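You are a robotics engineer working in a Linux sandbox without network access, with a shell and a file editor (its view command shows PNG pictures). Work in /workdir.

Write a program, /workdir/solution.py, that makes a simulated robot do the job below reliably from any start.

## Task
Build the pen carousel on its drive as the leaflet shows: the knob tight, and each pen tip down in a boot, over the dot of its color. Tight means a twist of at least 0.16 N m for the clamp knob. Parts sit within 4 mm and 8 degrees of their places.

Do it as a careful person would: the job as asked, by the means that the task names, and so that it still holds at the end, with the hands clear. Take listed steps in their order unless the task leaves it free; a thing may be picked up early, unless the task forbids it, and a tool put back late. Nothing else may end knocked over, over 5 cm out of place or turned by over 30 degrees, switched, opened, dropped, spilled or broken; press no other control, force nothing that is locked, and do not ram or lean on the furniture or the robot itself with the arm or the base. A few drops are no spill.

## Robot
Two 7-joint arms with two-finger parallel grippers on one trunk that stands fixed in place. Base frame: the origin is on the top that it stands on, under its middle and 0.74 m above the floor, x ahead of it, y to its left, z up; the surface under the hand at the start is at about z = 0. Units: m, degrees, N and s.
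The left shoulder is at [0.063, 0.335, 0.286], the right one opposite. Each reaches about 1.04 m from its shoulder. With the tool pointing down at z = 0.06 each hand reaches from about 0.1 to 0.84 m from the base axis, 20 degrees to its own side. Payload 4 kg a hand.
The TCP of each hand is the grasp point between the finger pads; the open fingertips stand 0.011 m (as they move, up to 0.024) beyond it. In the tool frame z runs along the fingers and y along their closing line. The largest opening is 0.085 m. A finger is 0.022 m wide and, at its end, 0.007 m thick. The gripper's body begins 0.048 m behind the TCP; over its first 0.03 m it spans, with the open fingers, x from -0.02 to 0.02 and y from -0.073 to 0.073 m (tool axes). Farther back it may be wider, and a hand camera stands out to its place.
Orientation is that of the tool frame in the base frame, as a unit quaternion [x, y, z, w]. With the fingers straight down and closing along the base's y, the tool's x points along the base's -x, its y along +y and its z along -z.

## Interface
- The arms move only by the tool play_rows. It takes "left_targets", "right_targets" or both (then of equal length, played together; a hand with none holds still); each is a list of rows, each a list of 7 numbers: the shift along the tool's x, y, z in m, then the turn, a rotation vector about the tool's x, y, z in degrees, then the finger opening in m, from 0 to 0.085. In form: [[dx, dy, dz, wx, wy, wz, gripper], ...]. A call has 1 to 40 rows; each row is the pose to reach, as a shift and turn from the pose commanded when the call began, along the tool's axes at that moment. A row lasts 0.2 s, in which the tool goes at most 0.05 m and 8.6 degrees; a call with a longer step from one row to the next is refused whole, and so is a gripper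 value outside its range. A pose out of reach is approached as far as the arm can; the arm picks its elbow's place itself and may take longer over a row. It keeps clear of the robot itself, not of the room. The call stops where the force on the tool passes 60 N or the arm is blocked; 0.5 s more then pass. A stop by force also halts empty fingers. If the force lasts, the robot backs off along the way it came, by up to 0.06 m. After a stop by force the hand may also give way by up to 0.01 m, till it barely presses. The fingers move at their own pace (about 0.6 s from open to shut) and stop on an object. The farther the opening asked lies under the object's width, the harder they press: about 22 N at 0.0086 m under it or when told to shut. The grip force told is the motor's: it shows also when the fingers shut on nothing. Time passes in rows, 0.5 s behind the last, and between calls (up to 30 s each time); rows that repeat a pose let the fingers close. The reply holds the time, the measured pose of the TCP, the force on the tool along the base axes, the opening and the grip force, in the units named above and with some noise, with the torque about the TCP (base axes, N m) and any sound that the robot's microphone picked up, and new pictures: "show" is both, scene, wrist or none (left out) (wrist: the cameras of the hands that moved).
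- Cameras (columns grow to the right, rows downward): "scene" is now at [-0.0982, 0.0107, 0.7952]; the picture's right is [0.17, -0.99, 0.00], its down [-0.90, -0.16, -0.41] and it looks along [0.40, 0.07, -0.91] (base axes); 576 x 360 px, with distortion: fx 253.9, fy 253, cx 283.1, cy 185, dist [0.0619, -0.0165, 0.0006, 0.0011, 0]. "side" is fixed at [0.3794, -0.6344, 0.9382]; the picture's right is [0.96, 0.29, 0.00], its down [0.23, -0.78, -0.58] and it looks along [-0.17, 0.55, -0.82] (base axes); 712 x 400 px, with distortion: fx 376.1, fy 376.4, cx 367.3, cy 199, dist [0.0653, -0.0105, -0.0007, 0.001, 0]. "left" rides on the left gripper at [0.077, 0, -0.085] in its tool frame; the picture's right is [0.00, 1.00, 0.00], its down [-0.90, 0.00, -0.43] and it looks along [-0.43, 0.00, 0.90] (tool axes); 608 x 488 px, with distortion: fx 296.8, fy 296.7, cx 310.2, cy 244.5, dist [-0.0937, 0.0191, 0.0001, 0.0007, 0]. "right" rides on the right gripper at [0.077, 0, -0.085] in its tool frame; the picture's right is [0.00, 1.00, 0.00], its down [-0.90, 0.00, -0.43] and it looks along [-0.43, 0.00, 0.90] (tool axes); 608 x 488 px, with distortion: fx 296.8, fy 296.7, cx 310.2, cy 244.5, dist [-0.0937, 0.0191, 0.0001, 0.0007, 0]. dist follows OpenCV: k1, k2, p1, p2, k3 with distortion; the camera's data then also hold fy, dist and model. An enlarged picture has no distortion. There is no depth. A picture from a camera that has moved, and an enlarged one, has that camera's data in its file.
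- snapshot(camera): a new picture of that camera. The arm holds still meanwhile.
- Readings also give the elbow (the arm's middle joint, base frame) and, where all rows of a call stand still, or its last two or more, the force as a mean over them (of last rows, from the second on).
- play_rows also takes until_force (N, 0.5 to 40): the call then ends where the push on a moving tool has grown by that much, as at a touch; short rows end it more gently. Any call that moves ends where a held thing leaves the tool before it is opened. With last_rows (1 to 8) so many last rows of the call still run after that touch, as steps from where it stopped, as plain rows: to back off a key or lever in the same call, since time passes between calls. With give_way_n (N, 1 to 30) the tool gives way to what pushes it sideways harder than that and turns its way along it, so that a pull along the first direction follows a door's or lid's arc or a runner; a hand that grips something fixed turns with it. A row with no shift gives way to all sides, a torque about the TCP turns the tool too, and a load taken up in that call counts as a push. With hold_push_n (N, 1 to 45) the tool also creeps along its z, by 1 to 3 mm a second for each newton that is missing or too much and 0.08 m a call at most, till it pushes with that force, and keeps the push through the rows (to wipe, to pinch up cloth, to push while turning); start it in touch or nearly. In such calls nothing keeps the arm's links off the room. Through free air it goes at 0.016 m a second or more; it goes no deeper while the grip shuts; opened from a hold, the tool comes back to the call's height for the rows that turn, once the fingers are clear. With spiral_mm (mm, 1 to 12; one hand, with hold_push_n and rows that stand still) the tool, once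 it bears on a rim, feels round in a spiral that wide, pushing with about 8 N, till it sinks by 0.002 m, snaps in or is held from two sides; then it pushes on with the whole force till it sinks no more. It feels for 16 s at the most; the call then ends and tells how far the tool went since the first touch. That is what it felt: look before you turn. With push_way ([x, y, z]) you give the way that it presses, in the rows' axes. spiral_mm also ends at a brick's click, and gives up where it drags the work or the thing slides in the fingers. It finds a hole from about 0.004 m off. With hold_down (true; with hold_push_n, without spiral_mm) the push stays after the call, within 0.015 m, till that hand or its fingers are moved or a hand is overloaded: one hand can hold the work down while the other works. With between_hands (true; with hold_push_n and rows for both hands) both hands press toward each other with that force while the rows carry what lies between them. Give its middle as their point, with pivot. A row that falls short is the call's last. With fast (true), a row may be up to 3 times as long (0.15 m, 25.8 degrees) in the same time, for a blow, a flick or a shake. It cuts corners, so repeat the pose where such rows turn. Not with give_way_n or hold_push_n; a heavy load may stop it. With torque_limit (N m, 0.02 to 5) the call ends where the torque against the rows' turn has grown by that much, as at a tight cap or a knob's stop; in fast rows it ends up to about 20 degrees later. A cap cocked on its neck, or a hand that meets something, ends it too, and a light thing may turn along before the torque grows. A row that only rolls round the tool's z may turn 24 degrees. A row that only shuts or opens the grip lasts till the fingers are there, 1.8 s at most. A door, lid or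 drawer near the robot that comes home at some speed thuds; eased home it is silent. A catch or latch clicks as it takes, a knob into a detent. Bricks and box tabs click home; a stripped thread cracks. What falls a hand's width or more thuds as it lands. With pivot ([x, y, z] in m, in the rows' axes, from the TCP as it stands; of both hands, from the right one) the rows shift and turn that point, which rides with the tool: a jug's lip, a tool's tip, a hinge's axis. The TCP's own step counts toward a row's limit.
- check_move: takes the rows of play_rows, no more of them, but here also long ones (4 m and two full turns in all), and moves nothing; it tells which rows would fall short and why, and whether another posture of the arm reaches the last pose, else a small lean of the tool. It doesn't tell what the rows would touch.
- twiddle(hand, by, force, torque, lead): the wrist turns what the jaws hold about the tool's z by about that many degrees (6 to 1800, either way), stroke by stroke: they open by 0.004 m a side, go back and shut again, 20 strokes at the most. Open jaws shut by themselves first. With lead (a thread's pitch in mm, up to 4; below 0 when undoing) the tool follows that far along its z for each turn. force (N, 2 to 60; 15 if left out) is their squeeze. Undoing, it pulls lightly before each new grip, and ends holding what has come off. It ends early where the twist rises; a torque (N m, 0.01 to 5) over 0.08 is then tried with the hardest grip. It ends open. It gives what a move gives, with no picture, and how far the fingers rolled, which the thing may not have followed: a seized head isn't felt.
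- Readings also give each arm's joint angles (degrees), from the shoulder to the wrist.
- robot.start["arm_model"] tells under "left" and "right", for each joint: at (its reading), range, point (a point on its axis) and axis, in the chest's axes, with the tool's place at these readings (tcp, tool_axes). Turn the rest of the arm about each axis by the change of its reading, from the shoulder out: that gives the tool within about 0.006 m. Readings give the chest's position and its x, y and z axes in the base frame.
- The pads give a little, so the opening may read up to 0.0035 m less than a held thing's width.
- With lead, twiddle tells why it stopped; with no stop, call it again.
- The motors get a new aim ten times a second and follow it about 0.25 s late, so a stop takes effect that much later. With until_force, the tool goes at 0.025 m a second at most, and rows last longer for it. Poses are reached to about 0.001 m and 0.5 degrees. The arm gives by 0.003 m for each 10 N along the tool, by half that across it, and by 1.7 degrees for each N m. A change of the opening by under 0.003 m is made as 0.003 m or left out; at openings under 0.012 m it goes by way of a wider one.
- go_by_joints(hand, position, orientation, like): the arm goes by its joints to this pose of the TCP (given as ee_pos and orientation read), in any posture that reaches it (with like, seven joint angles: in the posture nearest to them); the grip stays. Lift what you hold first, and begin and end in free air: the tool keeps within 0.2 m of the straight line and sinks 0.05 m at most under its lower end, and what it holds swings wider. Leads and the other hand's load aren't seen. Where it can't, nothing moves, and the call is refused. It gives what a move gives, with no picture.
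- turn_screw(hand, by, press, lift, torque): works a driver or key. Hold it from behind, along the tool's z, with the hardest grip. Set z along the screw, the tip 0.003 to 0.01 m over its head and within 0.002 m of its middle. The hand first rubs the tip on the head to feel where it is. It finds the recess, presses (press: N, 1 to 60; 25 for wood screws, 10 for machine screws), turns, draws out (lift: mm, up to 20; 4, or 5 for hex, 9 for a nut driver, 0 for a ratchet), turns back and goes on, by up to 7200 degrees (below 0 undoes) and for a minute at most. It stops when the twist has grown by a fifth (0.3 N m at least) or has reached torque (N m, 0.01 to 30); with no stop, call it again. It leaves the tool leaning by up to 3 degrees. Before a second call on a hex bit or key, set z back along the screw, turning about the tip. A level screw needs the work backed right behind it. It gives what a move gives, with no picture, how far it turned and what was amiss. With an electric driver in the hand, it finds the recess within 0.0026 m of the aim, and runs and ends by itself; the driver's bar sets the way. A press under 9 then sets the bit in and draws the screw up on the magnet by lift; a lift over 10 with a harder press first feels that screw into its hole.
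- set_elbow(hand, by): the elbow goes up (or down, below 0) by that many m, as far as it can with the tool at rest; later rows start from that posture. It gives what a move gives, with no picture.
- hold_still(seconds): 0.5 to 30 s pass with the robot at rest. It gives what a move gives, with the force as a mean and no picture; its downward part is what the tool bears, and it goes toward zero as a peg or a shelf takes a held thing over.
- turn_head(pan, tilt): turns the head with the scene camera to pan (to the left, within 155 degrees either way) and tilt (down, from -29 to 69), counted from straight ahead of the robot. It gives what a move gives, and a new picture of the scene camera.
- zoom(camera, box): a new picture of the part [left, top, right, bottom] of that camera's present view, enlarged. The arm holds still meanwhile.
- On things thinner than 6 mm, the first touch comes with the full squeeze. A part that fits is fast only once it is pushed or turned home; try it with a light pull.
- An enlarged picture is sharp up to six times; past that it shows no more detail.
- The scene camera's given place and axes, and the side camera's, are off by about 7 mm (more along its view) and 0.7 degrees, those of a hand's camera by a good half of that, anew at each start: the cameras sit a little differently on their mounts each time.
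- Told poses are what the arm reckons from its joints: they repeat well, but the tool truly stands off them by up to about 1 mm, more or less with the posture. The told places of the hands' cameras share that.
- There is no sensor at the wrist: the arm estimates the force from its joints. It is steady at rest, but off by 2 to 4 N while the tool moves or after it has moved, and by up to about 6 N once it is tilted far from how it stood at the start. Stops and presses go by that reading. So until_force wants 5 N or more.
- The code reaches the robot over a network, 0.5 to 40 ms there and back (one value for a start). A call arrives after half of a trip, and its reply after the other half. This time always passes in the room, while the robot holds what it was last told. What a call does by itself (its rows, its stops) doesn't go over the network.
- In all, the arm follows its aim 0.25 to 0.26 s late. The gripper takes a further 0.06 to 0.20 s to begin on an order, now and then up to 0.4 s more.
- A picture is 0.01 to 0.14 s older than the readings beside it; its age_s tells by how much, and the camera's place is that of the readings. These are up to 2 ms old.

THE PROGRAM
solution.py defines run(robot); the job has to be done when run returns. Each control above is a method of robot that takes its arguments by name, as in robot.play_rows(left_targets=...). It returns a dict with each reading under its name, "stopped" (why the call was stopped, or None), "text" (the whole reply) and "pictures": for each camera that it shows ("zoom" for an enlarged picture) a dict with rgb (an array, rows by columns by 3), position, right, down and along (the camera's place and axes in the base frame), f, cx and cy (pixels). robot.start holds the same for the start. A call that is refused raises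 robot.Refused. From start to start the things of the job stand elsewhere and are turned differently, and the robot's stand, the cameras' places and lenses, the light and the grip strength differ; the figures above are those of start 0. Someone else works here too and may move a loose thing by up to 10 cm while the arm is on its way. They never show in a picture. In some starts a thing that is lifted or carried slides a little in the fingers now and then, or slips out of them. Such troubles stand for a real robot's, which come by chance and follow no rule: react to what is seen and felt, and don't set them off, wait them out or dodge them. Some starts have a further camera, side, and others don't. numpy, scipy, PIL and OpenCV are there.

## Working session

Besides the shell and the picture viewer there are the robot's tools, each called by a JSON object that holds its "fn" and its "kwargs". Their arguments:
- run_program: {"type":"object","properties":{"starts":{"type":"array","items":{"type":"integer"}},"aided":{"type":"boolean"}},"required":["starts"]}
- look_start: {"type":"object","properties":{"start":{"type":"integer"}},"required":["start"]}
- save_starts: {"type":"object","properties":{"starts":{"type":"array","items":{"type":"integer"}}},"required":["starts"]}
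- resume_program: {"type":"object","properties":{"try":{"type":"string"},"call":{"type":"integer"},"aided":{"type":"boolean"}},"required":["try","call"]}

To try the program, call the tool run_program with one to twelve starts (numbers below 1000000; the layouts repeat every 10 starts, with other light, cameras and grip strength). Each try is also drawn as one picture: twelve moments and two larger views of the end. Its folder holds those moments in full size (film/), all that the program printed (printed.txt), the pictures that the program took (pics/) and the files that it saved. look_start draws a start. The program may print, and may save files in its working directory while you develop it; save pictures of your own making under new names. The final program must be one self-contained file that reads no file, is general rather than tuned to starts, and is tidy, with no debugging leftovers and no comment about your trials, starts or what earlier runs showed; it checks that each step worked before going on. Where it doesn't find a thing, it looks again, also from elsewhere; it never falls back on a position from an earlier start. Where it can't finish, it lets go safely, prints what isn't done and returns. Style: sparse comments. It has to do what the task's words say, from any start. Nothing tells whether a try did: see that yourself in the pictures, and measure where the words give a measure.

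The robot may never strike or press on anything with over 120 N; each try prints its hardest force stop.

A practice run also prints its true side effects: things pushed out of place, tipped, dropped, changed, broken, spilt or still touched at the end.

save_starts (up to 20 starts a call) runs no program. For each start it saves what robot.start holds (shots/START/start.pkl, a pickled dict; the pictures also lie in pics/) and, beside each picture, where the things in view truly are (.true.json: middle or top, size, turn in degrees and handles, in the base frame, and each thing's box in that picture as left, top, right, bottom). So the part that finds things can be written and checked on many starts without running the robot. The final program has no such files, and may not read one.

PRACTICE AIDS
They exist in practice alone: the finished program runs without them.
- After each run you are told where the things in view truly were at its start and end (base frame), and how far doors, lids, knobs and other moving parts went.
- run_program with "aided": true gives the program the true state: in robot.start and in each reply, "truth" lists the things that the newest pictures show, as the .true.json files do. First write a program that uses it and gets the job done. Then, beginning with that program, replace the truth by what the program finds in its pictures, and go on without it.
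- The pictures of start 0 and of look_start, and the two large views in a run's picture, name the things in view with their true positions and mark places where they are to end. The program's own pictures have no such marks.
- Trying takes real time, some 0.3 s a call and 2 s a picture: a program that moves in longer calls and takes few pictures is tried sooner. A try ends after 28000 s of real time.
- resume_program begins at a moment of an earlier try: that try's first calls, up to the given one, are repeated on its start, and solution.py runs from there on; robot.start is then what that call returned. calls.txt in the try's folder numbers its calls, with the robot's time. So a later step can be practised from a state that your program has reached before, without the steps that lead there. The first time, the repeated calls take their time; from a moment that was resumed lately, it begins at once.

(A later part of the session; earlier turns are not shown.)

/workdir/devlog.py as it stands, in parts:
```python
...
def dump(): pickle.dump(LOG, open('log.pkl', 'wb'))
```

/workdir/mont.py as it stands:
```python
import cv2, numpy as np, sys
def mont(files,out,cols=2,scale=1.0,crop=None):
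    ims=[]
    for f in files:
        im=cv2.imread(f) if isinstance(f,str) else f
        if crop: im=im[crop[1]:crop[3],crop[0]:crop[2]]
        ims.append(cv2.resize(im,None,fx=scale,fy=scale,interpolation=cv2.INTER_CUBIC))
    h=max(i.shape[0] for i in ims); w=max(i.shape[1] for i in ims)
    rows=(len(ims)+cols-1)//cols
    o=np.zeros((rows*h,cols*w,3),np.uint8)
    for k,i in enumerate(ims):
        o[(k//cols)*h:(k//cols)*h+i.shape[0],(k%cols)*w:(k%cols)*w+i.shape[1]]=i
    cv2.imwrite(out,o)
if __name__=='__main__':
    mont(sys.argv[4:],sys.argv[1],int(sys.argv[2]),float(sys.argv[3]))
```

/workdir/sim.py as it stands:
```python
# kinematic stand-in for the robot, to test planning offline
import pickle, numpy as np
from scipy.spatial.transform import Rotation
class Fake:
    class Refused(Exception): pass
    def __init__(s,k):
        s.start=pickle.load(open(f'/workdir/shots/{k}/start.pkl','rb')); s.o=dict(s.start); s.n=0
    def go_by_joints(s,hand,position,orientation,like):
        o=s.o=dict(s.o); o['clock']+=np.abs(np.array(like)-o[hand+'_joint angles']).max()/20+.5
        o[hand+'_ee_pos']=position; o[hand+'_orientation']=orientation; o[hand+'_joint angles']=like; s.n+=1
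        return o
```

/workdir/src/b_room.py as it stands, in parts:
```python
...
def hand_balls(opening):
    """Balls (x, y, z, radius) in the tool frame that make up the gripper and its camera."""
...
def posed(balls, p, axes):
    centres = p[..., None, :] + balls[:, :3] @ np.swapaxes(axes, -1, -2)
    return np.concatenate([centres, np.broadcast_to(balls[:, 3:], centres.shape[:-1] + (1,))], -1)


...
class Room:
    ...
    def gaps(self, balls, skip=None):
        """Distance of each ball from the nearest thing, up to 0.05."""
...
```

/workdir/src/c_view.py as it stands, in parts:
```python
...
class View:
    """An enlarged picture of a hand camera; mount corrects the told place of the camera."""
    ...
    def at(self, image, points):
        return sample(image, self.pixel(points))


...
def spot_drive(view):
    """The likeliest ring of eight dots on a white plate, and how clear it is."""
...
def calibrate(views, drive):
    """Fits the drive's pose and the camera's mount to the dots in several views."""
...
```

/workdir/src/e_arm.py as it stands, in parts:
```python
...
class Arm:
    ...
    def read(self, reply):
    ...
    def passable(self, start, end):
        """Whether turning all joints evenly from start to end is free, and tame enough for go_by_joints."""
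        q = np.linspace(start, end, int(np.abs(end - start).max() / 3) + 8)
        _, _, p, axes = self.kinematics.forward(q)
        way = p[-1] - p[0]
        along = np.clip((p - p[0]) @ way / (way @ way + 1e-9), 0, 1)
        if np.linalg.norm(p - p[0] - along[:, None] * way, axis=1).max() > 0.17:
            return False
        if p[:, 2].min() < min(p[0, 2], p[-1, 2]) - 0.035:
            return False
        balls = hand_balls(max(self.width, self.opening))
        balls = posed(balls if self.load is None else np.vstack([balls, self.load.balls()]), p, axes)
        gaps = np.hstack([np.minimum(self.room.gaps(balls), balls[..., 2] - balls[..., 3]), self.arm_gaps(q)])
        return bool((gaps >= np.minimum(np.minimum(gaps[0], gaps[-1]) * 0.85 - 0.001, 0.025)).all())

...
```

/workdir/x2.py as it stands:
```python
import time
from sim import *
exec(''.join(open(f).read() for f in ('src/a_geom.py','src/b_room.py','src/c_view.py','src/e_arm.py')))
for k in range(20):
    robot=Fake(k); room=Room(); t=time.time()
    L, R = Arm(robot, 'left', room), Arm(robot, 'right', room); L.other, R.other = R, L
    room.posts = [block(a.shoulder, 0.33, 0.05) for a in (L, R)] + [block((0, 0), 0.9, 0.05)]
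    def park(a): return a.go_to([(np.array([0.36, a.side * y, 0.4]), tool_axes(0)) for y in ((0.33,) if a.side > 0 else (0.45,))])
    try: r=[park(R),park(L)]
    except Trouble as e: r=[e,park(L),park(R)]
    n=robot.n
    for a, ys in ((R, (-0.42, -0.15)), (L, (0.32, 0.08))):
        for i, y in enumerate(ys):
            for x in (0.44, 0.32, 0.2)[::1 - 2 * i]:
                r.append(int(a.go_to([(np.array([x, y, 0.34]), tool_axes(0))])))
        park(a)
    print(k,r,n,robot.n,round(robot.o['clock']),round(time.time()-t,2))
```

```bash
cd /workdir && python3 - <<'EOF'
s=open('src/e_arm.py').read()
s=s.replace("""        return bool((gaps >= np.minimum(np.minimum(gaps[0], gaps[-1]) * 0.85 - 0.001, 0.025)).all())""","""        at_ends = np.minimum(gaps[0], gaps[-1])
        return bool((gaps >= np.minimum(at_ends - 0.15 * np.abs(at_ends) - 0.001, 0.025)).all())""")
open('src/e_arm.py','w').write(s)
EOF
python3 x2.py
```

```text
0 [True, True, 1, 1, 1, 1, 1, 1, 1, 1, 1, 1, 1, 1] 3 17 40 0.1
1 [True, True, 1, 1, 1, 1, 1, 1, 1, 1, 1, 1, 1, 1] 2 16 41 0.09
2 [True, True, 1, 1, 1, 1, 1, 1, 1, 1, 1, 1, 1, 1] 2 16 41 0.09
3 [True, True, 1, 1, 1, 1, 1, 1, 1, 1, 1, 1, 1, 1] 2 16 40 0.09
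4 [True, True, 1, 1, 1, 1, 1, 1, 1, 1, 1, 1, 1, 1] 2 16 40 0.09
5 [True, True, 1, 1, 1, 1, 1, 1, 1, 1, 1, 1, 1, 1] 2 16 40 0.09
6 [True, True, 1, 1, 1, 1, 1, 1, 1, 1, 1, 1, 1, 1] 2 16 40 0.09
7 [True, True, 1, 1, 1, 1, 1, 1, 1, 1, 1, 1, 1, 1] 2 16 40 0.1
8 [True, True, 1, 1, 1, 1, 1, 1, 1, 1, 1, 1, 1, 1] 2 16 40 0.1
9 [True, True, 1, 1, 1, 1, 1, 1, 1, 1, 1, 1, 1, 1] 2 16 40 0.1
10 [True, True, 1, 1, 1, 1, 1, 1, 1, 1, 1, 1, 1, 1] 3 17 40 0.1
11 [True, True, 1, 1, 1, 1, 1, 1, 1, 1, 1, 1, 1, 1] 2 16 40 0.09
12 [True, True, 1, 1, 1, 1, 1, 1, 1, 1, 1, 1, 1, 1] 2 16 41 0.08
13 [True, True, 1, 1, 1, 1, 1, 1, 1, 1, 1, 1, 1, 1] 2 16 40 0.09
14 [True, True, 1, 1, 1, 1, 1, 1, 1, 1, 1, 1, 1, 1] 2 16 40 0.09
15 [True, True, 1, 1, 1, 1, 1, 1, 1, 1, 1, 1, 1, 1] 2 16 40 0.09
16 [True, True, 1, 1, 1, 1, 1, 1, 1, 1, 1, 1, 1, 1] 2 16 40 0.09
17 [True, True, 1, 1, 1, 1, 1, 1, 1, 1, 1, 1, 1, 1] 2 16 41 0.09
18 [True, True, 1, 1, 1, 1, 1, 1, 1, 1, 1, 1, 1, 1] 2 16 40 0.09
19 [True, True, 1, 1, 1, 1, 1, 1, 1, 1, 1, 1, 1, 1] 2 16 40 0.1
```

```bash
cd /workdir && cat src/a_geom.py src/b_room.py src/c_view.py src/e_arm.py devlog.py t2.py > solution.py
```

```text
(no output)
```

{"fn": "run_program", "kwargs": {"starts": [20,21,22,23,24,25,26,27,28,29], "aided": true}}

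```text
start 20: the program ran to its end; ended at 46 s after 29 calls; force stops 0; side effects: none; picture: runs/011_start20/film.png
truly, at the start (base frame, m): carousel wheel middle [0.402, 0.28, 0.012], turned -96.0 degrees; rubber boot middle [0.392, -0.106, 0.01], turned -179.0 degrees; rubber boot middle [0.278, 0.223, 0.01], turned 129.0 degrees; rubber boot middle [0.204, 0.172, 0.01], turned 59.0 degrees; rubber boot middle [0.088, 0.145, 0.01], turned 167.0 degrees; rubber boot middle [0.504, -0.044, 0.01], turned -12.0 degrees; rubber boot middle [0.363, 0.143, 0.01], turned -75.0 degrees; rubber boot middle [0.26, 0.283, 0.01], turned -19.0 degrees; rubber boot middle [0.205, 0.334, 0.01], turned 7.0 degrees; spacer sleeve middle [0.408, -0.165, 0.009], turned -179.0 degrees; pen guide middle [0.502, -0.292, 0.01], turned 74.0 degrees; black plotter pen middle [0.303, -0.112, 0.007], turned -82.0 degrees; red plotter pen middle [0.095, -0.148, 0.008], turned 164.0 degrees; green plotter pen middle [0.293, -0.089, 0.007], turned -123.0 degrees; blue plotter pen middle [0.215, 0.068, 0.008], turned 151.0 degrees; purple plotter pen middle [0.141, 0.033, 0.008], turned 95.0 degrees
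truly, at the end (base frame, m): carousel wheel middle [0.402, 0.28, 0.012], turned -96.0 degrees; rubber boot middle [0.392, -0.106, 0.01], turned -179.0 degrees; rubber boot middle [0.278, 0.223, 0.01], turned 129.0 degrees; rubber boot middle [0.204, 0.172, 0.01], turned 59.0 degrees; rubber boot middle [0.088, 0.145, 0.01], turned 167.0 degrees; rubber boot middle [0.504, -0.044, 0.01], turned -12.0 degrees; rubber boot middle [0.363, 0.143, 0.01], turned -75.0 degrees; rubber boot middle [0.26, 0.283, 0.01], turned -19.0 degrees; rubber boot middle [0.205, 0.334, 0.01], turned 7.0 degrees; spacer sleeve middle [0.408, -0.165, 0.009], turned -179.0 degrees; pen guide middle [0.502, -0.292, 0.01], turned 74.0 degrees; black plotter pen middle [0.303, -0.112, 0.007], turned -82.0 degrees; red plotter pen middle [0.095, -0.148, 0.008], turned 164.0 degrees; green plotter pen middle [0.293, -0.089, 0.007], turned -123.0 degrees; blue plotter pen middle [0.215, 0.068, 0.008], turned 151.0 degrees; purple plotter pen middle [0.141, 0.033, 0.008], turned 95.0 degrees
True True
right 0.5 [0.3238 0.0175 0.0263 0.    ] [ 0.3221  0.0181  0.0265 -0.1007] [-0.0001 -0.0022  0.0065 -0.0058 -0.0037 -0.0018] 3 0.06511495372001012
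left 0.5 [ 0.3188  0.0225  0.0263 -2.5   ] [ 0.3175  0.0237  0.0263 -0.0666] [ 0.0003 -0.0005  0.0011 -0.0058 -0.0031 -0.0039] 3 0.05041225312862459

start 21: the program ran to its end; ended at 47 s after 28 calls; force stops 0; side effects: none; picture: runs/011_start21/film.png
truly, at the start (base frame, m): carousel wheel middle [0.416, 0.243, 0.012], turned -17.0 degrees; rubber boot middle [0.169, 0.156, 0.01], turned -105.0 degrees; rubber boot middle [0.112, 0.211, 0.01], turned -127.0 degrees; rubber boot middle [0.383, 0.049, 0.01], turned 162.0 degrees; rubber boot middle [0.209, 0.309, 0.01], turned 144.0 degrees; rubber boot middle [0.281, -0.126, 0.01], turned 162.0 degrees; rubber boot middle [0.358, 0.393, 0.01], turned 50.0 degrees; rubber boot middle [0.244, 0.217, 0.01], turned 157.0 degrees; rubber boot middle [0.111, 0.066, 0.01], turned -14.0 degrees; spacer sleeve middle [0.411, 0.005, 0.009], turned -43.0 degrees; pen guide middle [0.238, -0.403, 0.01], turned 131.0 degrees; black plotter pen middle [0.155, -0.094, 0.008], turned 88.0 degrees; red plotter pen middle [0.319, -0.243, 0.008], turned -88.0 degrees; green plotter pen middle [0.012, -0.219, 0.008], turned 154.0 degrees; blue plotter pen middle [0.401, -0.041, 0.008], turned -98.0 degrees; purple plotter pen middle [0.289, -0.188, 0.008], turned -59.0 degrees
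truly, at the end (base frame, m): carousel wheel middle [0.416, 0.243, 0.012], turned -17.0 degrees; rubber boot middle [0.169, 0.156, 0.01], turned -105.0 degrees; rubber boot middle [0.112, 0.211, 0.01], turned -127.0 degrees; rubber boot middle [0.383, 0.049, 0.01], turned 162.0 degrees; rubber boot middle [0.209, 0.309, 0.01], turned 144.0 degrees; rubber boot middle [0.281, -0.126, 0.01], turned 162.0 degrees; rubber boot middle [0.358, 0.393, 0.01], turned 50.0 degrees; rubber boot middle [0.244, 0.217, 0.01], turned 157.0 degrees; rubber boot middle [0.111, 0.066, 0.01], turned -14.0 degrees; spacer sleeve middle [0.411, 0.005, 0.009], turned -43.0 degrees; pen guide middle [0.238, -0.403, 0.01], turned 131.0 degrees; black plotter pen middle [0.155, -0.094, 0.008], turned 88.0 degrees; red plotter pen middle [0.319, -0.243, 0.008], turned -88.0 degrees; green plotter pen middle [0.012, -0.219, 0.008], turned 154.0 degrees; blue plotter pen middle [0.401, -0.041, 0.008], turned -98.0 degrees; purple plotter pen middle [0.289, -0.188, 0.008], turned -59.0 degrees
True True
right 0.5 [ 0.2689  0.0293  0.0263 -2.5   ] [ 0.2695  0.023   0.0263 -0.0856] [ 0.0013 -0.0027  0.0024 -0.0043  0.009   0.0019] 3 0.2657430119474821
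left 0.5 [ 0.258   0.0292  0.0263 -2.5   ] [ 0.2574  0.0304  0.0261 -1.0657] [-0.      0.0027 -0.006  -0.0042  0.001   0.0005] 1 0.06774910581029049

start 22: the program ran to its end; ended at 46 s after 28 calls; force stops 0; side effects: none; picture: runs/011_start22/film.png
truly, at the start (base frame, m): carousel wheel middle [0.418, 0.095, 0.012], turned 53.0 degrees; rubber boot middle [0.321, 0.219, 0.01], turned -48.0 degrees; rubber boot middle [0.466, -0.138, 0.01], turned -119.0 degrees; rubber boot middle [0.12, 0.231, 0.01], turned 18.0 degrees; rubber boot middle [0.131, 0.032, 0.01], turned -72.0 degrees; rubber boot middle [0.362, 0.27, 0.01], turned -86.0 degrees; rubber boot middle [0.185, -0.185, 0.01], turned 38.0 degrees; rubber boot middle [0.216, 0.107, 0.01], turned -110.0 degrees; rubber boot middle [0.21, 0.048, 0.01], turned -127.0 degrees; spacer sleeve middle [0.018, -0.201, 0.009], turned 18.0 degrees; pen guide middle [0.321, -0.263, 0.01], turned -179.0 degrees; black plotter pen middle [0.37, -0.159, 0.008], turned -32.0 degrees; red plotter pen middle [0.405, -0.083, 0.008], turned -122.0 degrees; green plotter pen middle [0.176, -0.099, 0.008], turned -15.0 degrees; blue plotter pen middle [0.387, -0.358, 0.008], turned -118.0 degrees; purple plotter pen middle [0.342, -0.447, 0.008], turned 165.0 degrees
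truly, at the end (base frame, m): carousel wheel middle [0.418, 0.095, 0.012], turned 53.0 degrees; rubber boot middle [0.321, 0.219, 0.01], turned -48.0 degrees; rubber boot middle [0.466, -0.138, 0.01], turned -119.0 degrees; rubber boot middle [0.12, 0.231, 0.01], turned 18.0 degrees; rubber boot middle [0.131, 0.032, 0.01], turned -72.0 degrees; rubber boot middle [0.362, 0.27, 0.01], turned -86.0 degrees; rubber boot middle [0.185, -0.185, 0.01], turned 38.0 degrees; rubber boot middle [0.216, 0.107, 0.01], turned -110.0 degrees; rubber boot middle [0.21, 0.048, 0.01], turned -127.0 degrees; spacer sleeve middle [0.018, -0.201, 0.009], turned 18.0 degrees; pen guide middle [0.321, -0.263, 0.01], turned -179.0 degrees; black plotter pen middle [0.37, -0.159, 0.008], turned -32.0 degrees; red plotter pen middle [0.405, -0.083, 0.008], turned -122.0 degrees; green plotter pen middle [0.176, -0.099, 0.008], turned -15.0 degrees; blue plotter pen middle [0.387, -0.358, 0.008], turned -118.0 degrees; purple plotter pen middle [0.342, -0.447, 0.008], turned 165.0 degrees
True True
right 0.5 [ 0.2641 -0.0793  0.0263 -2.5   ] [ 0.2626 -0.0799  0.0263  0.0367] [ 0.0004  0.0001  0.0014 -0.0018  0.0031 -0.0036] 3 0.11116604744357439
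left 0.5 [ 0.2643 -0.0748  0.0263 -2.5   ] [ 0.262  -0.0738  0.0262 -0.1513] [ 0.0002  0.0043 -0.0052 -0.0003 -0.0097 -0.0003] 3 0.13694502209041232

start 23: the program ran to its end; ended at 46 s after 28 calls; force stops 0; side effects: none; picture: runs/011_start23/film.png
truly, at the start (base frame, m): carousel wheel middle [0.405, 0.199, 0.012], turned 120.0 degrees; rubber boot middle [0.205, -0.071, 0.01], turned -69.0 degrees; rubber boot middle [0.301, 0.347, 0.01], turned 62.0 degrees; rubber boot middle [0.361, 0.085, 0.01], turned -155.0 degrees; rubber boot middle [0.199, 0.152, 0.01], turned 98.0 degrees; rubber boot middle [0.177, 0.023, 0.01], turned 50.0 degrees; rubber boot middle [0.522, -0.124, 0.01], turned 162.0 degrees; rubber boot middle [0.406, 0.086, 0.01], turned 79.0 degrees; rubber boot middle [0.175, -0.034, 0.01], turned 33.0 degrees; spacer sleeve middle [0.17, -0.339, 0.009], turned -120.0 degrees; pen guide middle [0.464, -0.334, 0.01], turned 136.0 degrees; black plotter pen middle [0.475, -0.042, 0.008], turned 96.0 degrees; red plotter pen middle [0.358, -0.173, 0.008], turned -1.0 degrees; green plotter pen middle [0.322, -0.387, 0.008], turned 129.0 degrees; blue plotter pen middle [0.134, -0.126, 0.008], turned 174.0 degrees; purple plotter pen middle [0.21, -0.416, 0.008], turned 90.0 degrees
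truly, at the end (base frame, m): carousel wheel middle [0.405, 0.199, 0.012], turned 120.0 degrees; rubber boot middle [0.205, -0.071, 0.01], turned -69.0 degrees; rubber boot middle [0.301, 0.347, 0.01], turned 62.0 degrees; rubber boot middle [0.361, 0.085, 0.01], turned -155.0 degrees; rubber boot middle [0.199, 0.152, 0.01], turned 98.0 degrees; rubber boot middle [0.177, 0.023, 0.01], turned 50.0 degrees; rubber boot middle [0.522, -0.124, 0.01], turned 162.0 degrees; rubber boot middle [0.406, 0.086, 0.01], turned 79.0 degrees; rubber boot middle [0.175, -0.034, 0.01], turned 33.0 degrees; spacer sleeve middle [0.17, -0.339, 0.009], turned -120.0 degrees; pen guide middle [0.464, -0.334, 0.01], turned 136.0 degrees; black plotter pen middle [0.475, -0.042, 0.008], turned 96.0 degrees; red plotter pen middle [0.358, -0.173, 0.008], turned -1.0 degrees; green plotter pen middle [0.322, -0.387, 0.008], turned 129.0 degrees; blue plotter pen middle [0.134, -0.126, 0.008], turned 174.0 degrees; purple plotter pen middle [0.21, -0.416, 0.008], turned 90.0 degrees
True True
right 0.5 [ 0.3155 -0.0219  0.0263  0.    ] [ 0.3161 -0.0231  0.0263  0.182 ] [ 0.0004 -0.0002 -0.0011 -0.0098 -0.0011  0.0088] 3 0.058458525144291514
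left 0.5 [ 0.3175 -0.0209  0.0263  0.    ] [ 0.3206 -0.021   0.0265  0.0476] [ 0.0001 -0.0036  0.0064  0.0033  0.0039  0.0058] 3 0.07912760538578187

start 24: the program ran to its end; ended at 45 s after 28 calls; force stops 0; side effects: none; picture: runs/011_start24/film.png
truly, at the start (base frame, m): carousel wheel middle [0.352, 0.257, 0.012], turned 7.0 degrees; rubber boot middle [0.402, 0.028, 0.01], turned -6.0 degrees; rubber boot middle [0.142, 0.118, 0.01], turned -35.0 degrees; rubber boot middle [0.408, 0.118, 0.01], turned 2.0 degrees; rubber boot middle [0.183, -0.086, 0.01], turned -161.0 degrees; rubber boot middle [0.374, -0.215, 0.01], turned -140.0 degrees; rubber boot middle [0.338, 0.091, 0.01], turned 144.0 degrees; rubber boot middle [0.265, 0.092, 0.01], turned -130.0 degrees; rubber boot middle [0.339, 0.139, 0.01], turned 11.0 degrees; spacer sleeve middle [0.496, -0.04, 0.009], turned 176.0 degrees; pen guide middle [0.374, -0.329, 0.01], turned 172.0 degrees; black plotter pen middle [0.487, -0.227, 0.008], turned -127.0 degrees; red plotter pen middle [0.209, -0.213, 0.008], turned 120.0 degrees; green plotter pen middle [0.154, -0.302, 0.008], turned 94.0 degrees; blue plotter pen middle [0.133, -0.015, 0.008], turned 148.0 degrees; purple plotter pen middle [0.33, -0.42, 0.008], turned 87.0 degrees
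truly, at the end (base frame, m): carousel wheel middle [0.352, 0.257, 0.012], turned 7.0 degrees; rubber boot middle [0.402, 0.028, 0.01], turned -6.0 degrees; rubber boot middle [0.142, 0.118, 0.01], turned -35.0 degrees; rubber boot middle [0.408, 0.118, 0.01], turned 2.0 degrees; rubber boot middle [0.183, -0.086, 0.01], turned -161.0 degrees; rubber boot middle [0.374, -0.215, 0.01], turned -140.0 degrees; rubber boot middle [0.338, 0.091, 0.01], turned 144.0 degrees; rubber boot middle [0.265, 0.092, 0.01], turned -130.0 degrees; rubber boot middle [0.339, 0.139, 0.01], turned 11.0 degrees; spacer sleeve middle [0.496, -0.04, 0.009], turned 176.0 degrees; pen guide middle [0.374, -0.329, 0.01], turned 172.0 degrees; black plotter pen middle [0.487, -0.227, 0.008], turned -127.0 degrees; red plotter pen middle [0.209, -0.213, 0.008], turned 120.0 degrees; green plotter pen middle [0.154, -0.302, 0.008], turned 94.0 degrees; blue plotter pen middle [0.133, -0.015, 0.008], turned 148.0 degrees; purple plotter pen middle [0.33, -0.42, 0.008], turned 87.0 degrees
True True
right 0.5 [ 0.317  -0.0755  0.0263  0.    ] [ 0.3198 -0.074   0.0265 -0.1076] [ 0.0001 -0.0038  0.0071  0.0021 -0.0034  0.0011] 3 0.07776107791874659
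left 0.5 [ 0.3143 -0.0795  0.0263  0.    ] [ 0.3174 -0.0742  0.0263  0.1081] [-0.0004 -0.0001  0.0005  0.0035 -0.0065  0.0015] 3 0.06963063877968989

start 25: the program ran to its end; ended at 46 s after 28 calls; force stops 0; side effects: none; picture: runs/011_start25/film.png
truly, at the start (base frame, m): carousel wheel middle [0.341, 0.339, 0.012], turned -149.0 degrees; rubber boot middle [0.452, 0.002, 0.01], turned 173.0 degrees; rubber boot middle [0.459, 0.09, 0.01], turned 163.0 degrees; rubber boot middle [0.168, 0.005, 0.01], turned -9.0 degrees; rubber boot middle [0.386, 0.098, 0.01], turned 28.0 degrees; rubber boot middle [0.292, 0.111, 0.01], turned 165.0 degrees; rubber boot middle [0.522, -0.039, 0.01], turned 159.0 degrees; rubber boot middle [0.435, -0.039, 0.01], turned 3.0 degrees; rubber boot middle [0.149, 0.223, 0.01], turned 70.0 degrees; spacer sleeve middle [0.199, -0.166, 0.009], turned 119.0 degrees; pen guide middle [0.403, -0.289, 0.01], turned -28.0 degrees; black plotter pen middle [0.391, -0.174, 0.008], turned 132.0 degrees; red plotter pen middle [0.209, -0.317, 0.008], turned 8.0 degrees; green plotter pen middle [0.122, -0.02, 0.008], turned -15.0 degrees; blue plotter pen middle [0.134, -0.231, 0.008], turned -35.0 degrees; purple plotter pen middle [0.43, -0.43, 0.008], turned -147.0 degrees
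truly, at the end (base frame, m): carousel wheel middle [0.341, 0.339, 0.012], turned -149.0 degrees; rubber boot middle [0.452, 0.002, 0.01], turned 173.0 degrees; rubber boot middle [0.459, 0.09, 0.01], turned 163.0 degrees; rubber boot middle [0.168, 0.005, 0.01], turned -9.0 degrees; rubber boot middle [0.386, 0.098, 0.01], turned 28.0 degrees; rubber boot middle [0.292, 0.111, 0.01], turned 165.0 degrees; rubber boot middle [0.522, -0.039, 0.01], turned 159.0 degrees; rubber boot middle [0.435, -0.039, 0.01], turned 3.0 degrees; rubber boot middle [0.149, 0.223, 0.01], turned 70.0 degrees; spacer sleeve middle [0.199, -0.166, 0.009], turned 119.0 degrees; pen guide middle [0.403, -0.289, 0.01], turned -28.0 degrees; black plotter pen middle [0.391, -0.174, 0.008], turned 132.0 degrees; red plotter pen middle [0.209, -0.317, 0.008], turned 8.0 degrees; green plotter pen middle [0.122, -0.02, 0.008], turned -15.0 degrees; blue plotter pen middle [0.134, -0.231, 0.008], turned -35.0 degrees; purple plotter pen middle [0.43, -0.43, 0.008], turned -147.0 degrees
True True
right 0.5 [ 0.3219 -0.0296  0.0263 -2.5   ] [ 0.3211 -0.0326  0.0264  0.0492] [ 0.0005 -0.0023  0.004  -0.0006  0.0042 -0.003 ] 3 0.06439220933063138
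left 0.5 [ 0.3188 -0.0247  0.0263 -2.5   ] [ 0.3171 -0.0238  0.0264  0.0307] [ 0.0008 -0.0013  0.0009 -0.0054 -0.0042 -0.    ] 3 0.11046580621380654

start 26: the program ran to its end; ended at 45 s after 28 calls; force stops 0; side effects: none; picture: runs/011_start26/film.png
truly, at the start (base frame, m): carousel wheel middle [0.072, 0.164, 0.012], turned -149.0 degrees; rubber boot middle [0.477, -0.162, 0.01], turned 3.0 degrees; rubber boot middle [0.336, 0.13, 0.01], turned 59.0 degrees; rubber boot middle [0.455, 0.221, 0.01], turned 32.0 degrees; rubber boot middle [0.415, 0.115, 0.01], turned 111.0 degrees; rubber boot middle [0.339, -0.295, 0.01], turned -8.0 degrees; rubber boot middle [0.252, 0.111, 0.01], turned -81.0 degrees; rubber boot middle [0.238, 0.172, 0.01], turned -88.0 degrees; rubber boot middle [0.198, -0.013, 0.01], turned -164.0 degrees; spacer sleeve middle [0.382, 0.011, 0.009], turned -56.0 degrees; pen guide middle [0.407, -0.461, 0.01], turned 65.0 degrees; black plotter pen middle [0.336, -0.248, 0.008], turned -73.0 degrees; red plotter pen middle [0.462, -0.091, 0.008], turned 71.0 degrees; blue plotter pen middle [0.203, 0.039, 0.008], turned 44.0 degrees; purple plotter pen middle [0.479, -0.275, 0.008], turned -28.0 degrees; orange plotter pen middle [0.114, -0.233, 0.008], turned 133.0 degrees
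truly, at the end (base frame, m): carousel wheel middle [0.072, 0.164, 0.012], turned -149.0 degrees; rubber boot middle [0.477, -0.162, 0.01], turned 3.0 degrees; rubber boot middle [0.336, 0.13, 0.01], turned 59.0 degrees; rubber boot middle [0.455, 0.221, 0.01], turned 32.0 degrees; rubber boot middle [0.415, 0.115, 0.01], turned 111.0 degrees; rubber boot middle [0.339, -0.295, 0.01], turned -8.0 degrees; rubber boot middle [0.252, 0.111, 0.01], turned -81.0 degrees; rubber boot middle [0.238, 0.172, 0.01], turned -88.0 degrees; rubber boot middle [0.198, -0.013, 0.01], turned -164.0 degrees; spacer sleeve middle [0.382, 0.011, 0.009], turned -56.0 degrees; pen guide middle [0.407, -0.461, 0.01], turned 65.0 degrees; black plotter pen middle [0.336, -0.248, 0.008], turned -73.0 degrees; red plotter pen middle [0.462, -0.091, 0.008], turned 71.0 degrees; green plotter pen middle [0.223, -0.488, 0.007], turned -92.0 degrees; blue plotter pen middle [0.203, 0.039, 0.008], turned 44.0 degrees; purple plotter pen middle [0.479, -0.275, 0.008], turned -28.0 degrees
True True
right 0.5 [ 0.314  -0.1236  0.0263 -2.5   ] [ 0.3172 -0.124   0.026  -0.1336] [ 0.0007  0.0021 -0.0053  0.0038  0.0039 -0.0035] 5 0.12375392170745651
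left 0.2133563756942749 [ 0.2982 -0.0855  0.0263  0.    ] [ 0.3163 -0.1245  0.0264  0.0551] [-0.0002 -0.0003  0.0046  0.0006  0.0024 -0.0057] 3 0.15451508107786893

start 27: the program ran to its end; ended at 46 s after 28 calls; force stops 0; side effects: none; picture: runs/011_start27/film.png
truly, at the start (base frame, m): carousel wheel middle [0.399, 0.086, 0.012], turned -165.0 degrees; rubber boot middle [0.253, 0.246, 0.01], turned 8.0 degrees; rubber boot middle [0.475, -0.06, 0.01], turned -89.0 degrees; rubber boot middle [0.235, 0.048, 0.01], turned 130.0 degrees; rubber boot middle [0.127, 0.039, 0.01], turned -14.0 degrees; rubber boot middle [0.415, -0.202, 0.01], turned 59.0 degrees; rubber boot middle [0.446, -0.022, 0.01], turned 20.0 degrees; rubber boot middle [0.305, 0.194, 0.01], turned -176.0 degrees; rubber boot middle [0.439, 0.222, 0.01], turned 179.0 degrees; spacer sleeve middle [0.345, -0.203, 0.009], turned 18.0 degrees; pen guide middle [0.348, -0.295, 0.01], turned 179.0 degrees; black plotter pen middle [0.379, -0.068, 0.008], turned 50.0 degrees; red plotter pen middle [0.135, -0.159, 0.008], turned 90.0 degrees; green plotter pen middle [0.124, -0.046, 0.008], turned 124.0 degrees; blue plotter pen middle [0.018, -0.103, 0.008], turned -58.0 degrees; purple plotter pen middle [0.184, -0.422, 0.007], turned 90.0 degrees
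truly, at the end (base frame, m): carousel wheel middle [0.399, 0.086, 0.012], turned -165.0 degrees; rubber boot middle [0.253, 0.246, 0.01], turned 8.0 degrees; rubber boot middle [0.475, -0.06, 0.01], turned -89.0 degrees; rubber boot middle [0.235, 0.048, 0.01], turned 130.0 degrees; rubber boot middle [0.127, 0.039, 0.01], turned -14.0 degrees; rubber boot middle [0.415, -0.202, 0.01], turned 59.0 degrees; rubber boot middle [0.446, -0.022, 0.01], turned 20.0 degrees; rubber boot middle [0.305, 0.194, 0.01], turned -176.0 degrees; rubber boot middle [0.439, 0.222, 0.01], turned 179.0 degrees; spacer sleeve middle [0.345, -0.203, 0.009], turned 18.0 degrees; pen guide middle [0.348, -0.295, 0.01], turned 179.0 degrees; black plotter pen middle [0.379, -0.068, 0.008], turned 50.0 degrees; red plotter pen middle [0.135, -0.159, 0.008], turned 90.0 degrees; green plotter pen middle [0.124, -0.046, 0.008], turned 124.0 degrees; blue plotter pen middle [0.018, -0.103, 0.008], turned -58.0 degrees; purple plotter pen middle [0.184, -0.422, 0.007], turned 90.0 degrees
True True
right 0.5 [ 0.2649 -0.075   0.0263 -2.5   ] [ 0.2652 -0.0726  0.0261 -0.0626] [-0.0026 -0.0014 -0.0036 -0.0063  0.0009  0.003 ] 3 0.19930764836374498
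left 0.5 [ 0.2692 -0.0775  0.0263  0.    ] [ 0.2673 -0.075   0.0262 -0.1276] [-0.0003  0.0012 -0.0026 -0.0071 -0.0057  0.0033] 2 0.0873479770691398

start 28: the program ran to its end; ended at 46 s after 28 calls; force stops 0; side effects: none; picture: runs/011_start28/film.png
truly, at the start (base frame, m): carousel wheel middle [0.392, 0.195, 0.012], turned 167.0 degrees; rubber boot middle [0.25, 0.142, 0.01], turned -14.0 degrees; rubber boot middle [0.287, 0.295, 0.01], turned -151.0 degrees; rubber boot middle [0.151, 0.227, 0.01], turned 110.0 degrees; rubber boot middle [0.092, 0.125, 0.01], turned -53.0 degrees; rubber boot middle [0.182, -0.047, 0.01], turned 15.0 degrees; rubber boot middle [0.547, 0.161, 0.01], turned 64.0 degrees; rubber boot middle [0.395, 0.049, 0.01], turned 84.0 degrees; rubber boot middle [0.297, 0.074, 0.01], turned 3.0 degrees; spacer sleeve middle [0.525, 0.068, 0.009], turned -142.0 degrees; pen guide middle [0.404, -0.296, 0.01], turned 5.0 degrees; black plotter pen middle [0.25, -0.436, 0.008], turned 79.0 degrees; red plotter pen middle [0.161, -0.111, 0.008], turned -8.0 degrees; green plotter pen middle [0.421, -0.437, 0.008], turned 157.0 degrees; blue plotter pen middle [0.514, -0.277, 0.008], turned -176.0 degrees; purple plotter pen middle [0.097, -0.215, 0.008], turned 92.0 degrees
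truly, at the end (base frame, m): carousel wheel middle [0.392, 0.195, 0.012], turned 167.0 degrees; rubber boot middle [0.25, 0.142, 0.01], turned -14.0 degrees; rubber boot middle [0.287, 0.295, 0.01], turned -151.0 degrees; rubber boot middle [0.151, 0.227, 0.01], turned 110.0 degrees; rubber boot middle [0.092, 0.125, 0.01], turned -53.0 degrees; rubber boot middle [0.182, -0.047, 0.01], turned 15.0 degrees; rubber boot middle [0.547, 0.161, 0.01], turned 64.0 degrees; rubber boot middle [0.395, 0.049, 0.01], turned 84.0 degrees; rubber boot middle [0.297, 0.074, 0.01], turned 3.0 degrees; spacer sleeve middle [0.525, 0.068, 0.009], turned -142.0 degrees; pen guide middle [0.404, -0.296, 0.01], turned 5.0 degrees; black plotter pen middle [0.25, -0.436, 0.008], turned 79.0 degrees; red plotter pen middle [0.161, -0.111, 0.008], turned -8.0 degrees; green plotter pen middle [0.421, -0.437, 0.008], turned 157.0 degrees; blue plotter pen middle [0.514, -0.277, 0.008], turned -176.0 degrees; purple plotter pen middle [0.097, -0.215, 0.008], turned 92.0 degrees
True True
right 0.5 [ 0.3187 -0.0769  0.0263 -2.5   ] [ 0.3213 -0.0778  0.0265 -0.1409] [-0.     -0.003   0.0063  0.0043 -0.0052  0.0052] 3 0.09392295782316025
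left 0.5 [ 0.3169 -0.0732  0.0263 -2.5   ] [ 0.3162 -0.0736  0.0261 -0.0061] [-0.0005  0.0013 -0.0044 -0.0055 -0.0034 -0.0011] 3 0.08293399195904708

start 29: the program ran to its end; ended at 45 s after 28 calls; force stops 0; side effects: none; picture: runs/011_start29/film.png
truly, at the start (base frame, m): carousel wheel middle [0.466, 0.274, 0.012], turned -86.0 degrees; rubber boot middle [0.253, 0.186, 0.01], turned -47.0 degrees; rubber boot middle [0.433, 0.078, 0.01], turned -55.0 degrees; rubber boot middle [0.353, 0.104, 0.01], turned 38.0 degrees; rubber boot middle [0.295, 0.3, 0.01], turned 9.0 degrees; rubber boot middle [0.287, -0.126, 0.01], turned 14.0 degrees; rubber boot middle [0.358, -0.177, 0.01], turned -98.0 degrees; rubber boot middle [0.213, 0.114, 0.01], turned -35.0 degrees; rubber boot middle [0.201, 0.016, 0.01], turned 41.0 degrees; spacer sleeve middle [0.42, 0.157, 0.009], turned -129.0 degrees; pen guide middle [0.452, -0.418, 0.01], turned -63.0 degrees; black plotter pen middle [0.212, -0.374, 0.008], turned -74.0 degrees; red plotter pen middle [0.374, -0.124, 0.008], turned 52.0 degrees; green plotter pen middle [0.409, -0.073, 0.008], turned 154.0 degrees; blue plotter pen middle [0.481, -0.131, 0.008], turned -21.0 degrees; purple plotter pen middle [0.136, -0.219, 0.008], turned -90.0 degrees
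truly, at the end (base frame, m): carousel wheel middle [0.466, 0.274, 0.012], turned -86.0 degrees; rubber boot middle [0.253, 0.186, 0.01], turned -47.0 degrees; rubber boot middle [0.433, 0.078, 0.01], turned -55.0 degrees; rubber boot middle [0.353, 0.104, 0.01], turned 38.0 degrees; rubber boot middle [0.295, 0.3, 0.01], turned 9.0 degrees; rubber boot middle [0.287, -0.126, 0.01], turned 14.0 degrees; rubber boot middle [0.358, -0.177, 0.01], turned -98.0 degrees; rubber boot middle [0.213, 0.114, 0.01], turned -35.0 degrees; rubber boot middle [0.201, 0.016, 0.01], turned 41.0 degrees; spacer sleeve middle [0.42, 0.157, 0.009], turned -129.0 degrees; pen guide middle [0.452, -0.418, 0.01], turned -63.0 degrees; black plotter pen middle [0.212, -0.374, 0.008], turned -74.0 degrees; red plotter pen middle [0.374, -0.124, 0.008], turned 52.0 degrees; green plotter pen middle [0.409, -0.073, 0.008], turned 154.0 degrees; blue plotter pen middle [0.481, -0.131, 0.008], turned -21.0 degrees; purple plotter pen middle [0.136, -0.219, 0.008], turned -90.0 degrees
True True
right 0.5 [ 0.3148 -0.0254  0.0263 -2.5   ] [ 0.3176 -0.0278  0.0262 -0.1371] [ 0.0006 -0.0001 -0.002   0.0037  0.0035  0.0071] 3 0.168400681009239
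left 0.5 [ 0.3116 -0.02    0.0263 -2.5   ] [ 0.3142 -0.0184  0.0261  0.1653] [-0.0013  0.0032 -0.0073  0.0029 -0.0015 -0.0072] 3 0.1436330308030452
```

```bash
cd /workdir; sed -n 13,32p runs/011_start21/trace.txt | cut -c1-170; cat > lg.py <<'EOF'
import pickle,glob,time,sys
from mont import mont
exec(''.join(open(f).read() for f in sorted(glob.glob('/workdir/src/*.py'))))
np.set_printoptions(precision=4,suppress=True,linewidth=200)
def load(run):
    L=pickle.load(open(f'/workdir/runs/{run}/log.pkl','rb'))
    for l in L: l['pic']['rgb']=cv2.imdecode(l['pic']['rgb'],1)
    return L
def view(l,mount=np.zeros(6)):
    r=l['read']; ax=Rotation.from_quat(r['orientation']).as_matrix()
    return View(l['pic'],mount,posed(hand_balls(min(r['width'],.085)),np.array(r['ee_pos']),ax))
def bgr(x,g=1.0): 
    x=x['pic']['rgb'] if isinstance(x,dict) else x.rgb if hasattr(x,'rgb') else x
    return np.ascontiguousarray((255*(np.clip(x,0,255)/255.)**g).astype(np.uint8)[:,:,::-1])
EOF
python3 - <<'EOF'
from lg import *
L=load('011_start21'); M=load('011_start27')
mont([bgr(l) for l in L[:4]+L[6:8]+L[11:14]+M[1:2]+M[4:6]],'v/a.png',4,0.7); print(len(L))
EOF
```

```text
13 go_b r 28+1.5 [ 0.4404 -0.1498  0.3402] q [ 25  15   0  82   0  83 -25] F [-1.2, 0.7, -0.1] w 0.0851 0.0   
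14 zoom r [124, 0, 484, 290] # 5
15 go_b r 32+4.1 [ 0.3594 -0.4503  0.3996] q [-13   1  10  89   0  90  22] F [-0.2, 0.2, 0.2] w 0.0851 0.0   
16 go_b l 33+1.3 [0.4404 0.3205 0.3401] q [ 1 10  0 90  0 81 -1] F [-0.6, 0.0, -0.4] w 0.0851 0.1   
17 zoom l [124, 0, 484, 290] # 6
18 go_b l 35+1.5 [0.3199 0.3198 0.3402] q [  1  -7  -1 107   0  80  -2] F [0.6, 0.1, -0.6] w 0.0851 0.1   
19 zoom l [124, 0, 484, 290] # 7
20 go_b l 36+1.5 [0.1999 0.3207 0.34  ] q [  3 -24   0 118   0  86  -3] F [0.6, 0.2, -0.5] w 0.0851 0.1   
21 zoom l [124, 0, 484, 290] # 8
22 go_b l 40+3.6 [0.1999 0.0798 0.3402] q [ 56  -3  -4 103   0  80 -60] F [1.5, 1.2, -1.2] w 0.0851 0.0   
23 zoom l [124, 0, 484, 290] # 9
24 go_b l 42+1.7 [0.3208 0.0803 0.3401] q [ 46   7   3  93   0  80 -43] F [0.8, -0.3, 0.0] w 0.0851 0.1   
25 zoom l [124, 0, 484, 290] # 10
26 go_b l 43+1.6 [0.4403 0.0805 0.3402] q [ 34  20   2  76  -1  84 -32] F [0.6, -0.2, -0.6] w 0.0851 0.0   
27 zoom l [124, 0, 484, 290] # 11
28 go_b l 47+3.3 [0.3602 0.33   0.4   ] q [10 -2  9 92  0 90  0] F [1.3, -0.6, 0.2] w 0.0851 0.0   
12
```

View /workdir/v/a.png

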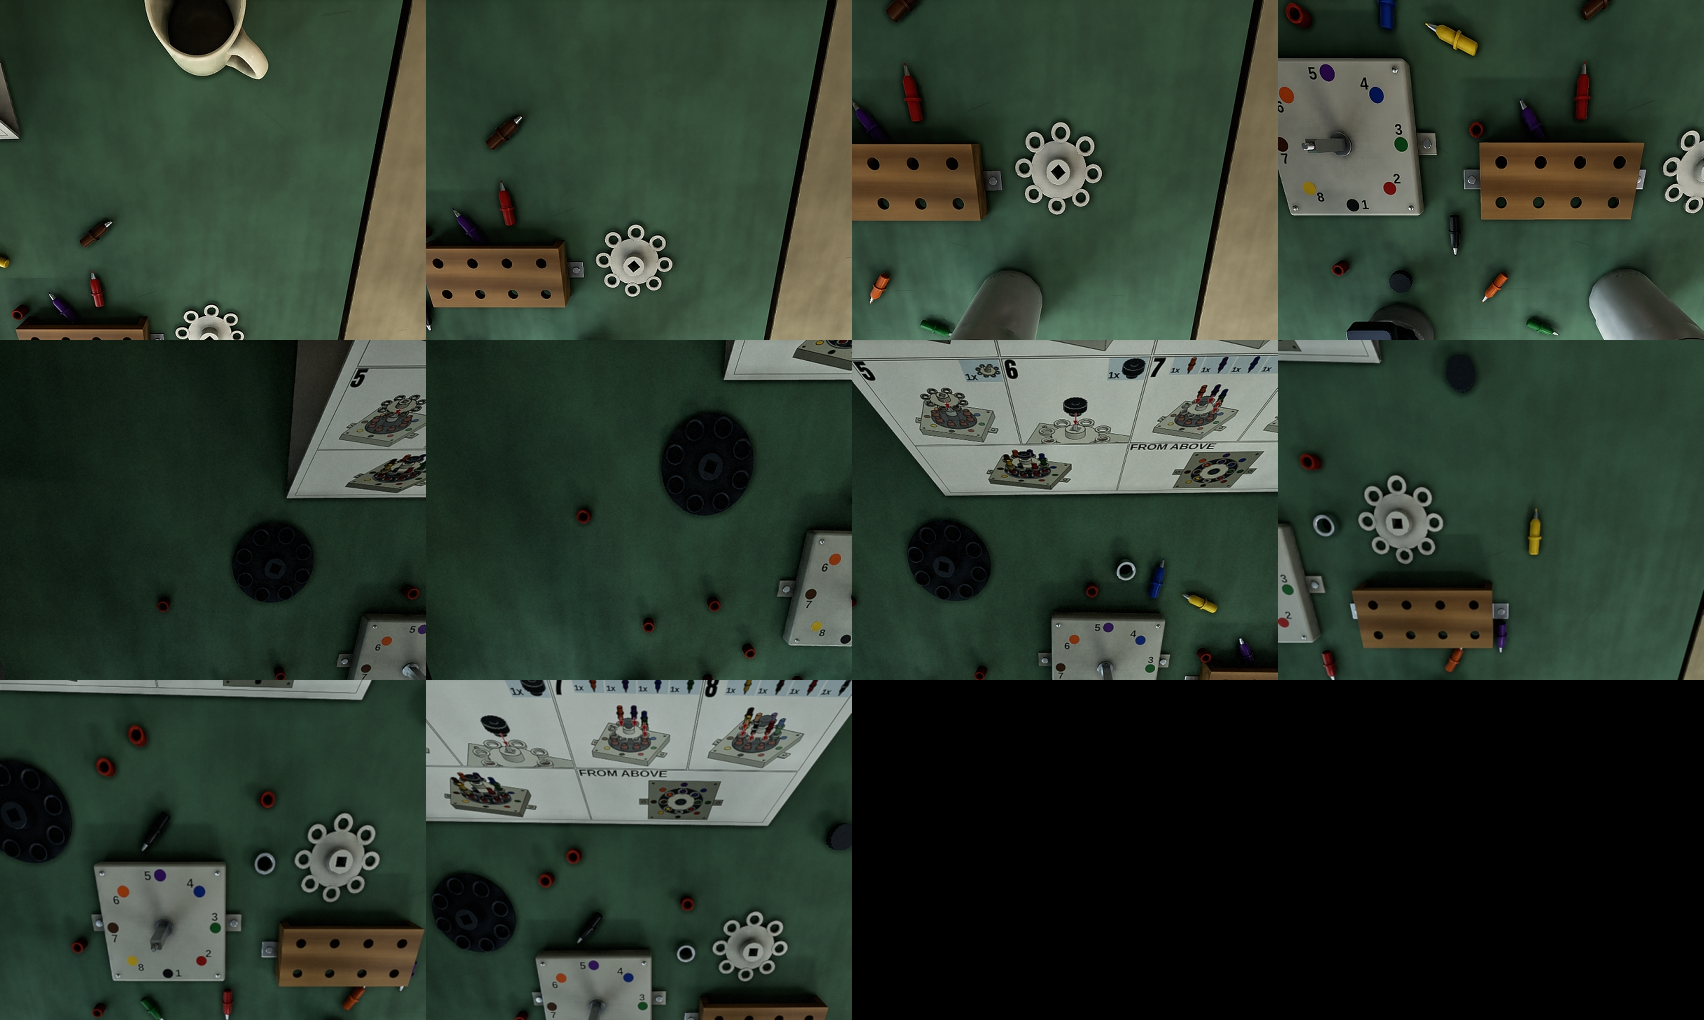

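```bash
cd /workdir && cat > x3.py <<'EOF'
from lg import *
def prep(run):
    L=load(run); V=[view(l) for l in L]; out={}
    for h in ('right','left'):
        W=[v for v,l in zip(V,L) if l['hand']==h]
        if h=='right': d=max((spot_drive(v) for v in W),key=lambda t:t[0])[1]
        out[h]=calibrate(W,d)
    return L,V,out
def mosaic(V,x0=-0.06,x1=0.6,y0=-0.54,y1=0.44,s=0.0012):
    P=np.stack(np.meshgrid(np.arange(x1,x0,-s),np.arange(y1,y0,-s),[0.008],indexing='ij'),-1)[:,:,0]
    best=np.full(P.shape[:2],9.);im=np.zeros(P.shape,np.float32)
    for v in V:
        ok=v.at(np.ones(v.rgb.shape[:2],np.float32),P)>.99
        d=np.where(ok,np.linalg.norm(P[...,:2]-v.place[:2],axis=-1),9)
        m=d<best; g=np.median(v.rgb[...,1]); im[m]=v.at(v.rgb*100/g,P)[m]; best[m]=d[m]
    return im
if __name__=='__main__':
    D={}
    for k in range(20,30):
        L,V,o=prep(f'011_start{k}'); D[k]=(L,V,o)
    pickle.dump({k:D[k][2] for k in D},open('cal011.pkl','wb'))
    mont([bgr(mosaic(D[k][1]),0.8) for k in (20,21,22,24)],'v/a.png',2)
    mont([bgr(mosaic(D[k][1]),0.8) for k in (25,26,27,29)],'v/b.png',2)
EOF
python3 x3.py
```

```text
(no output)
```

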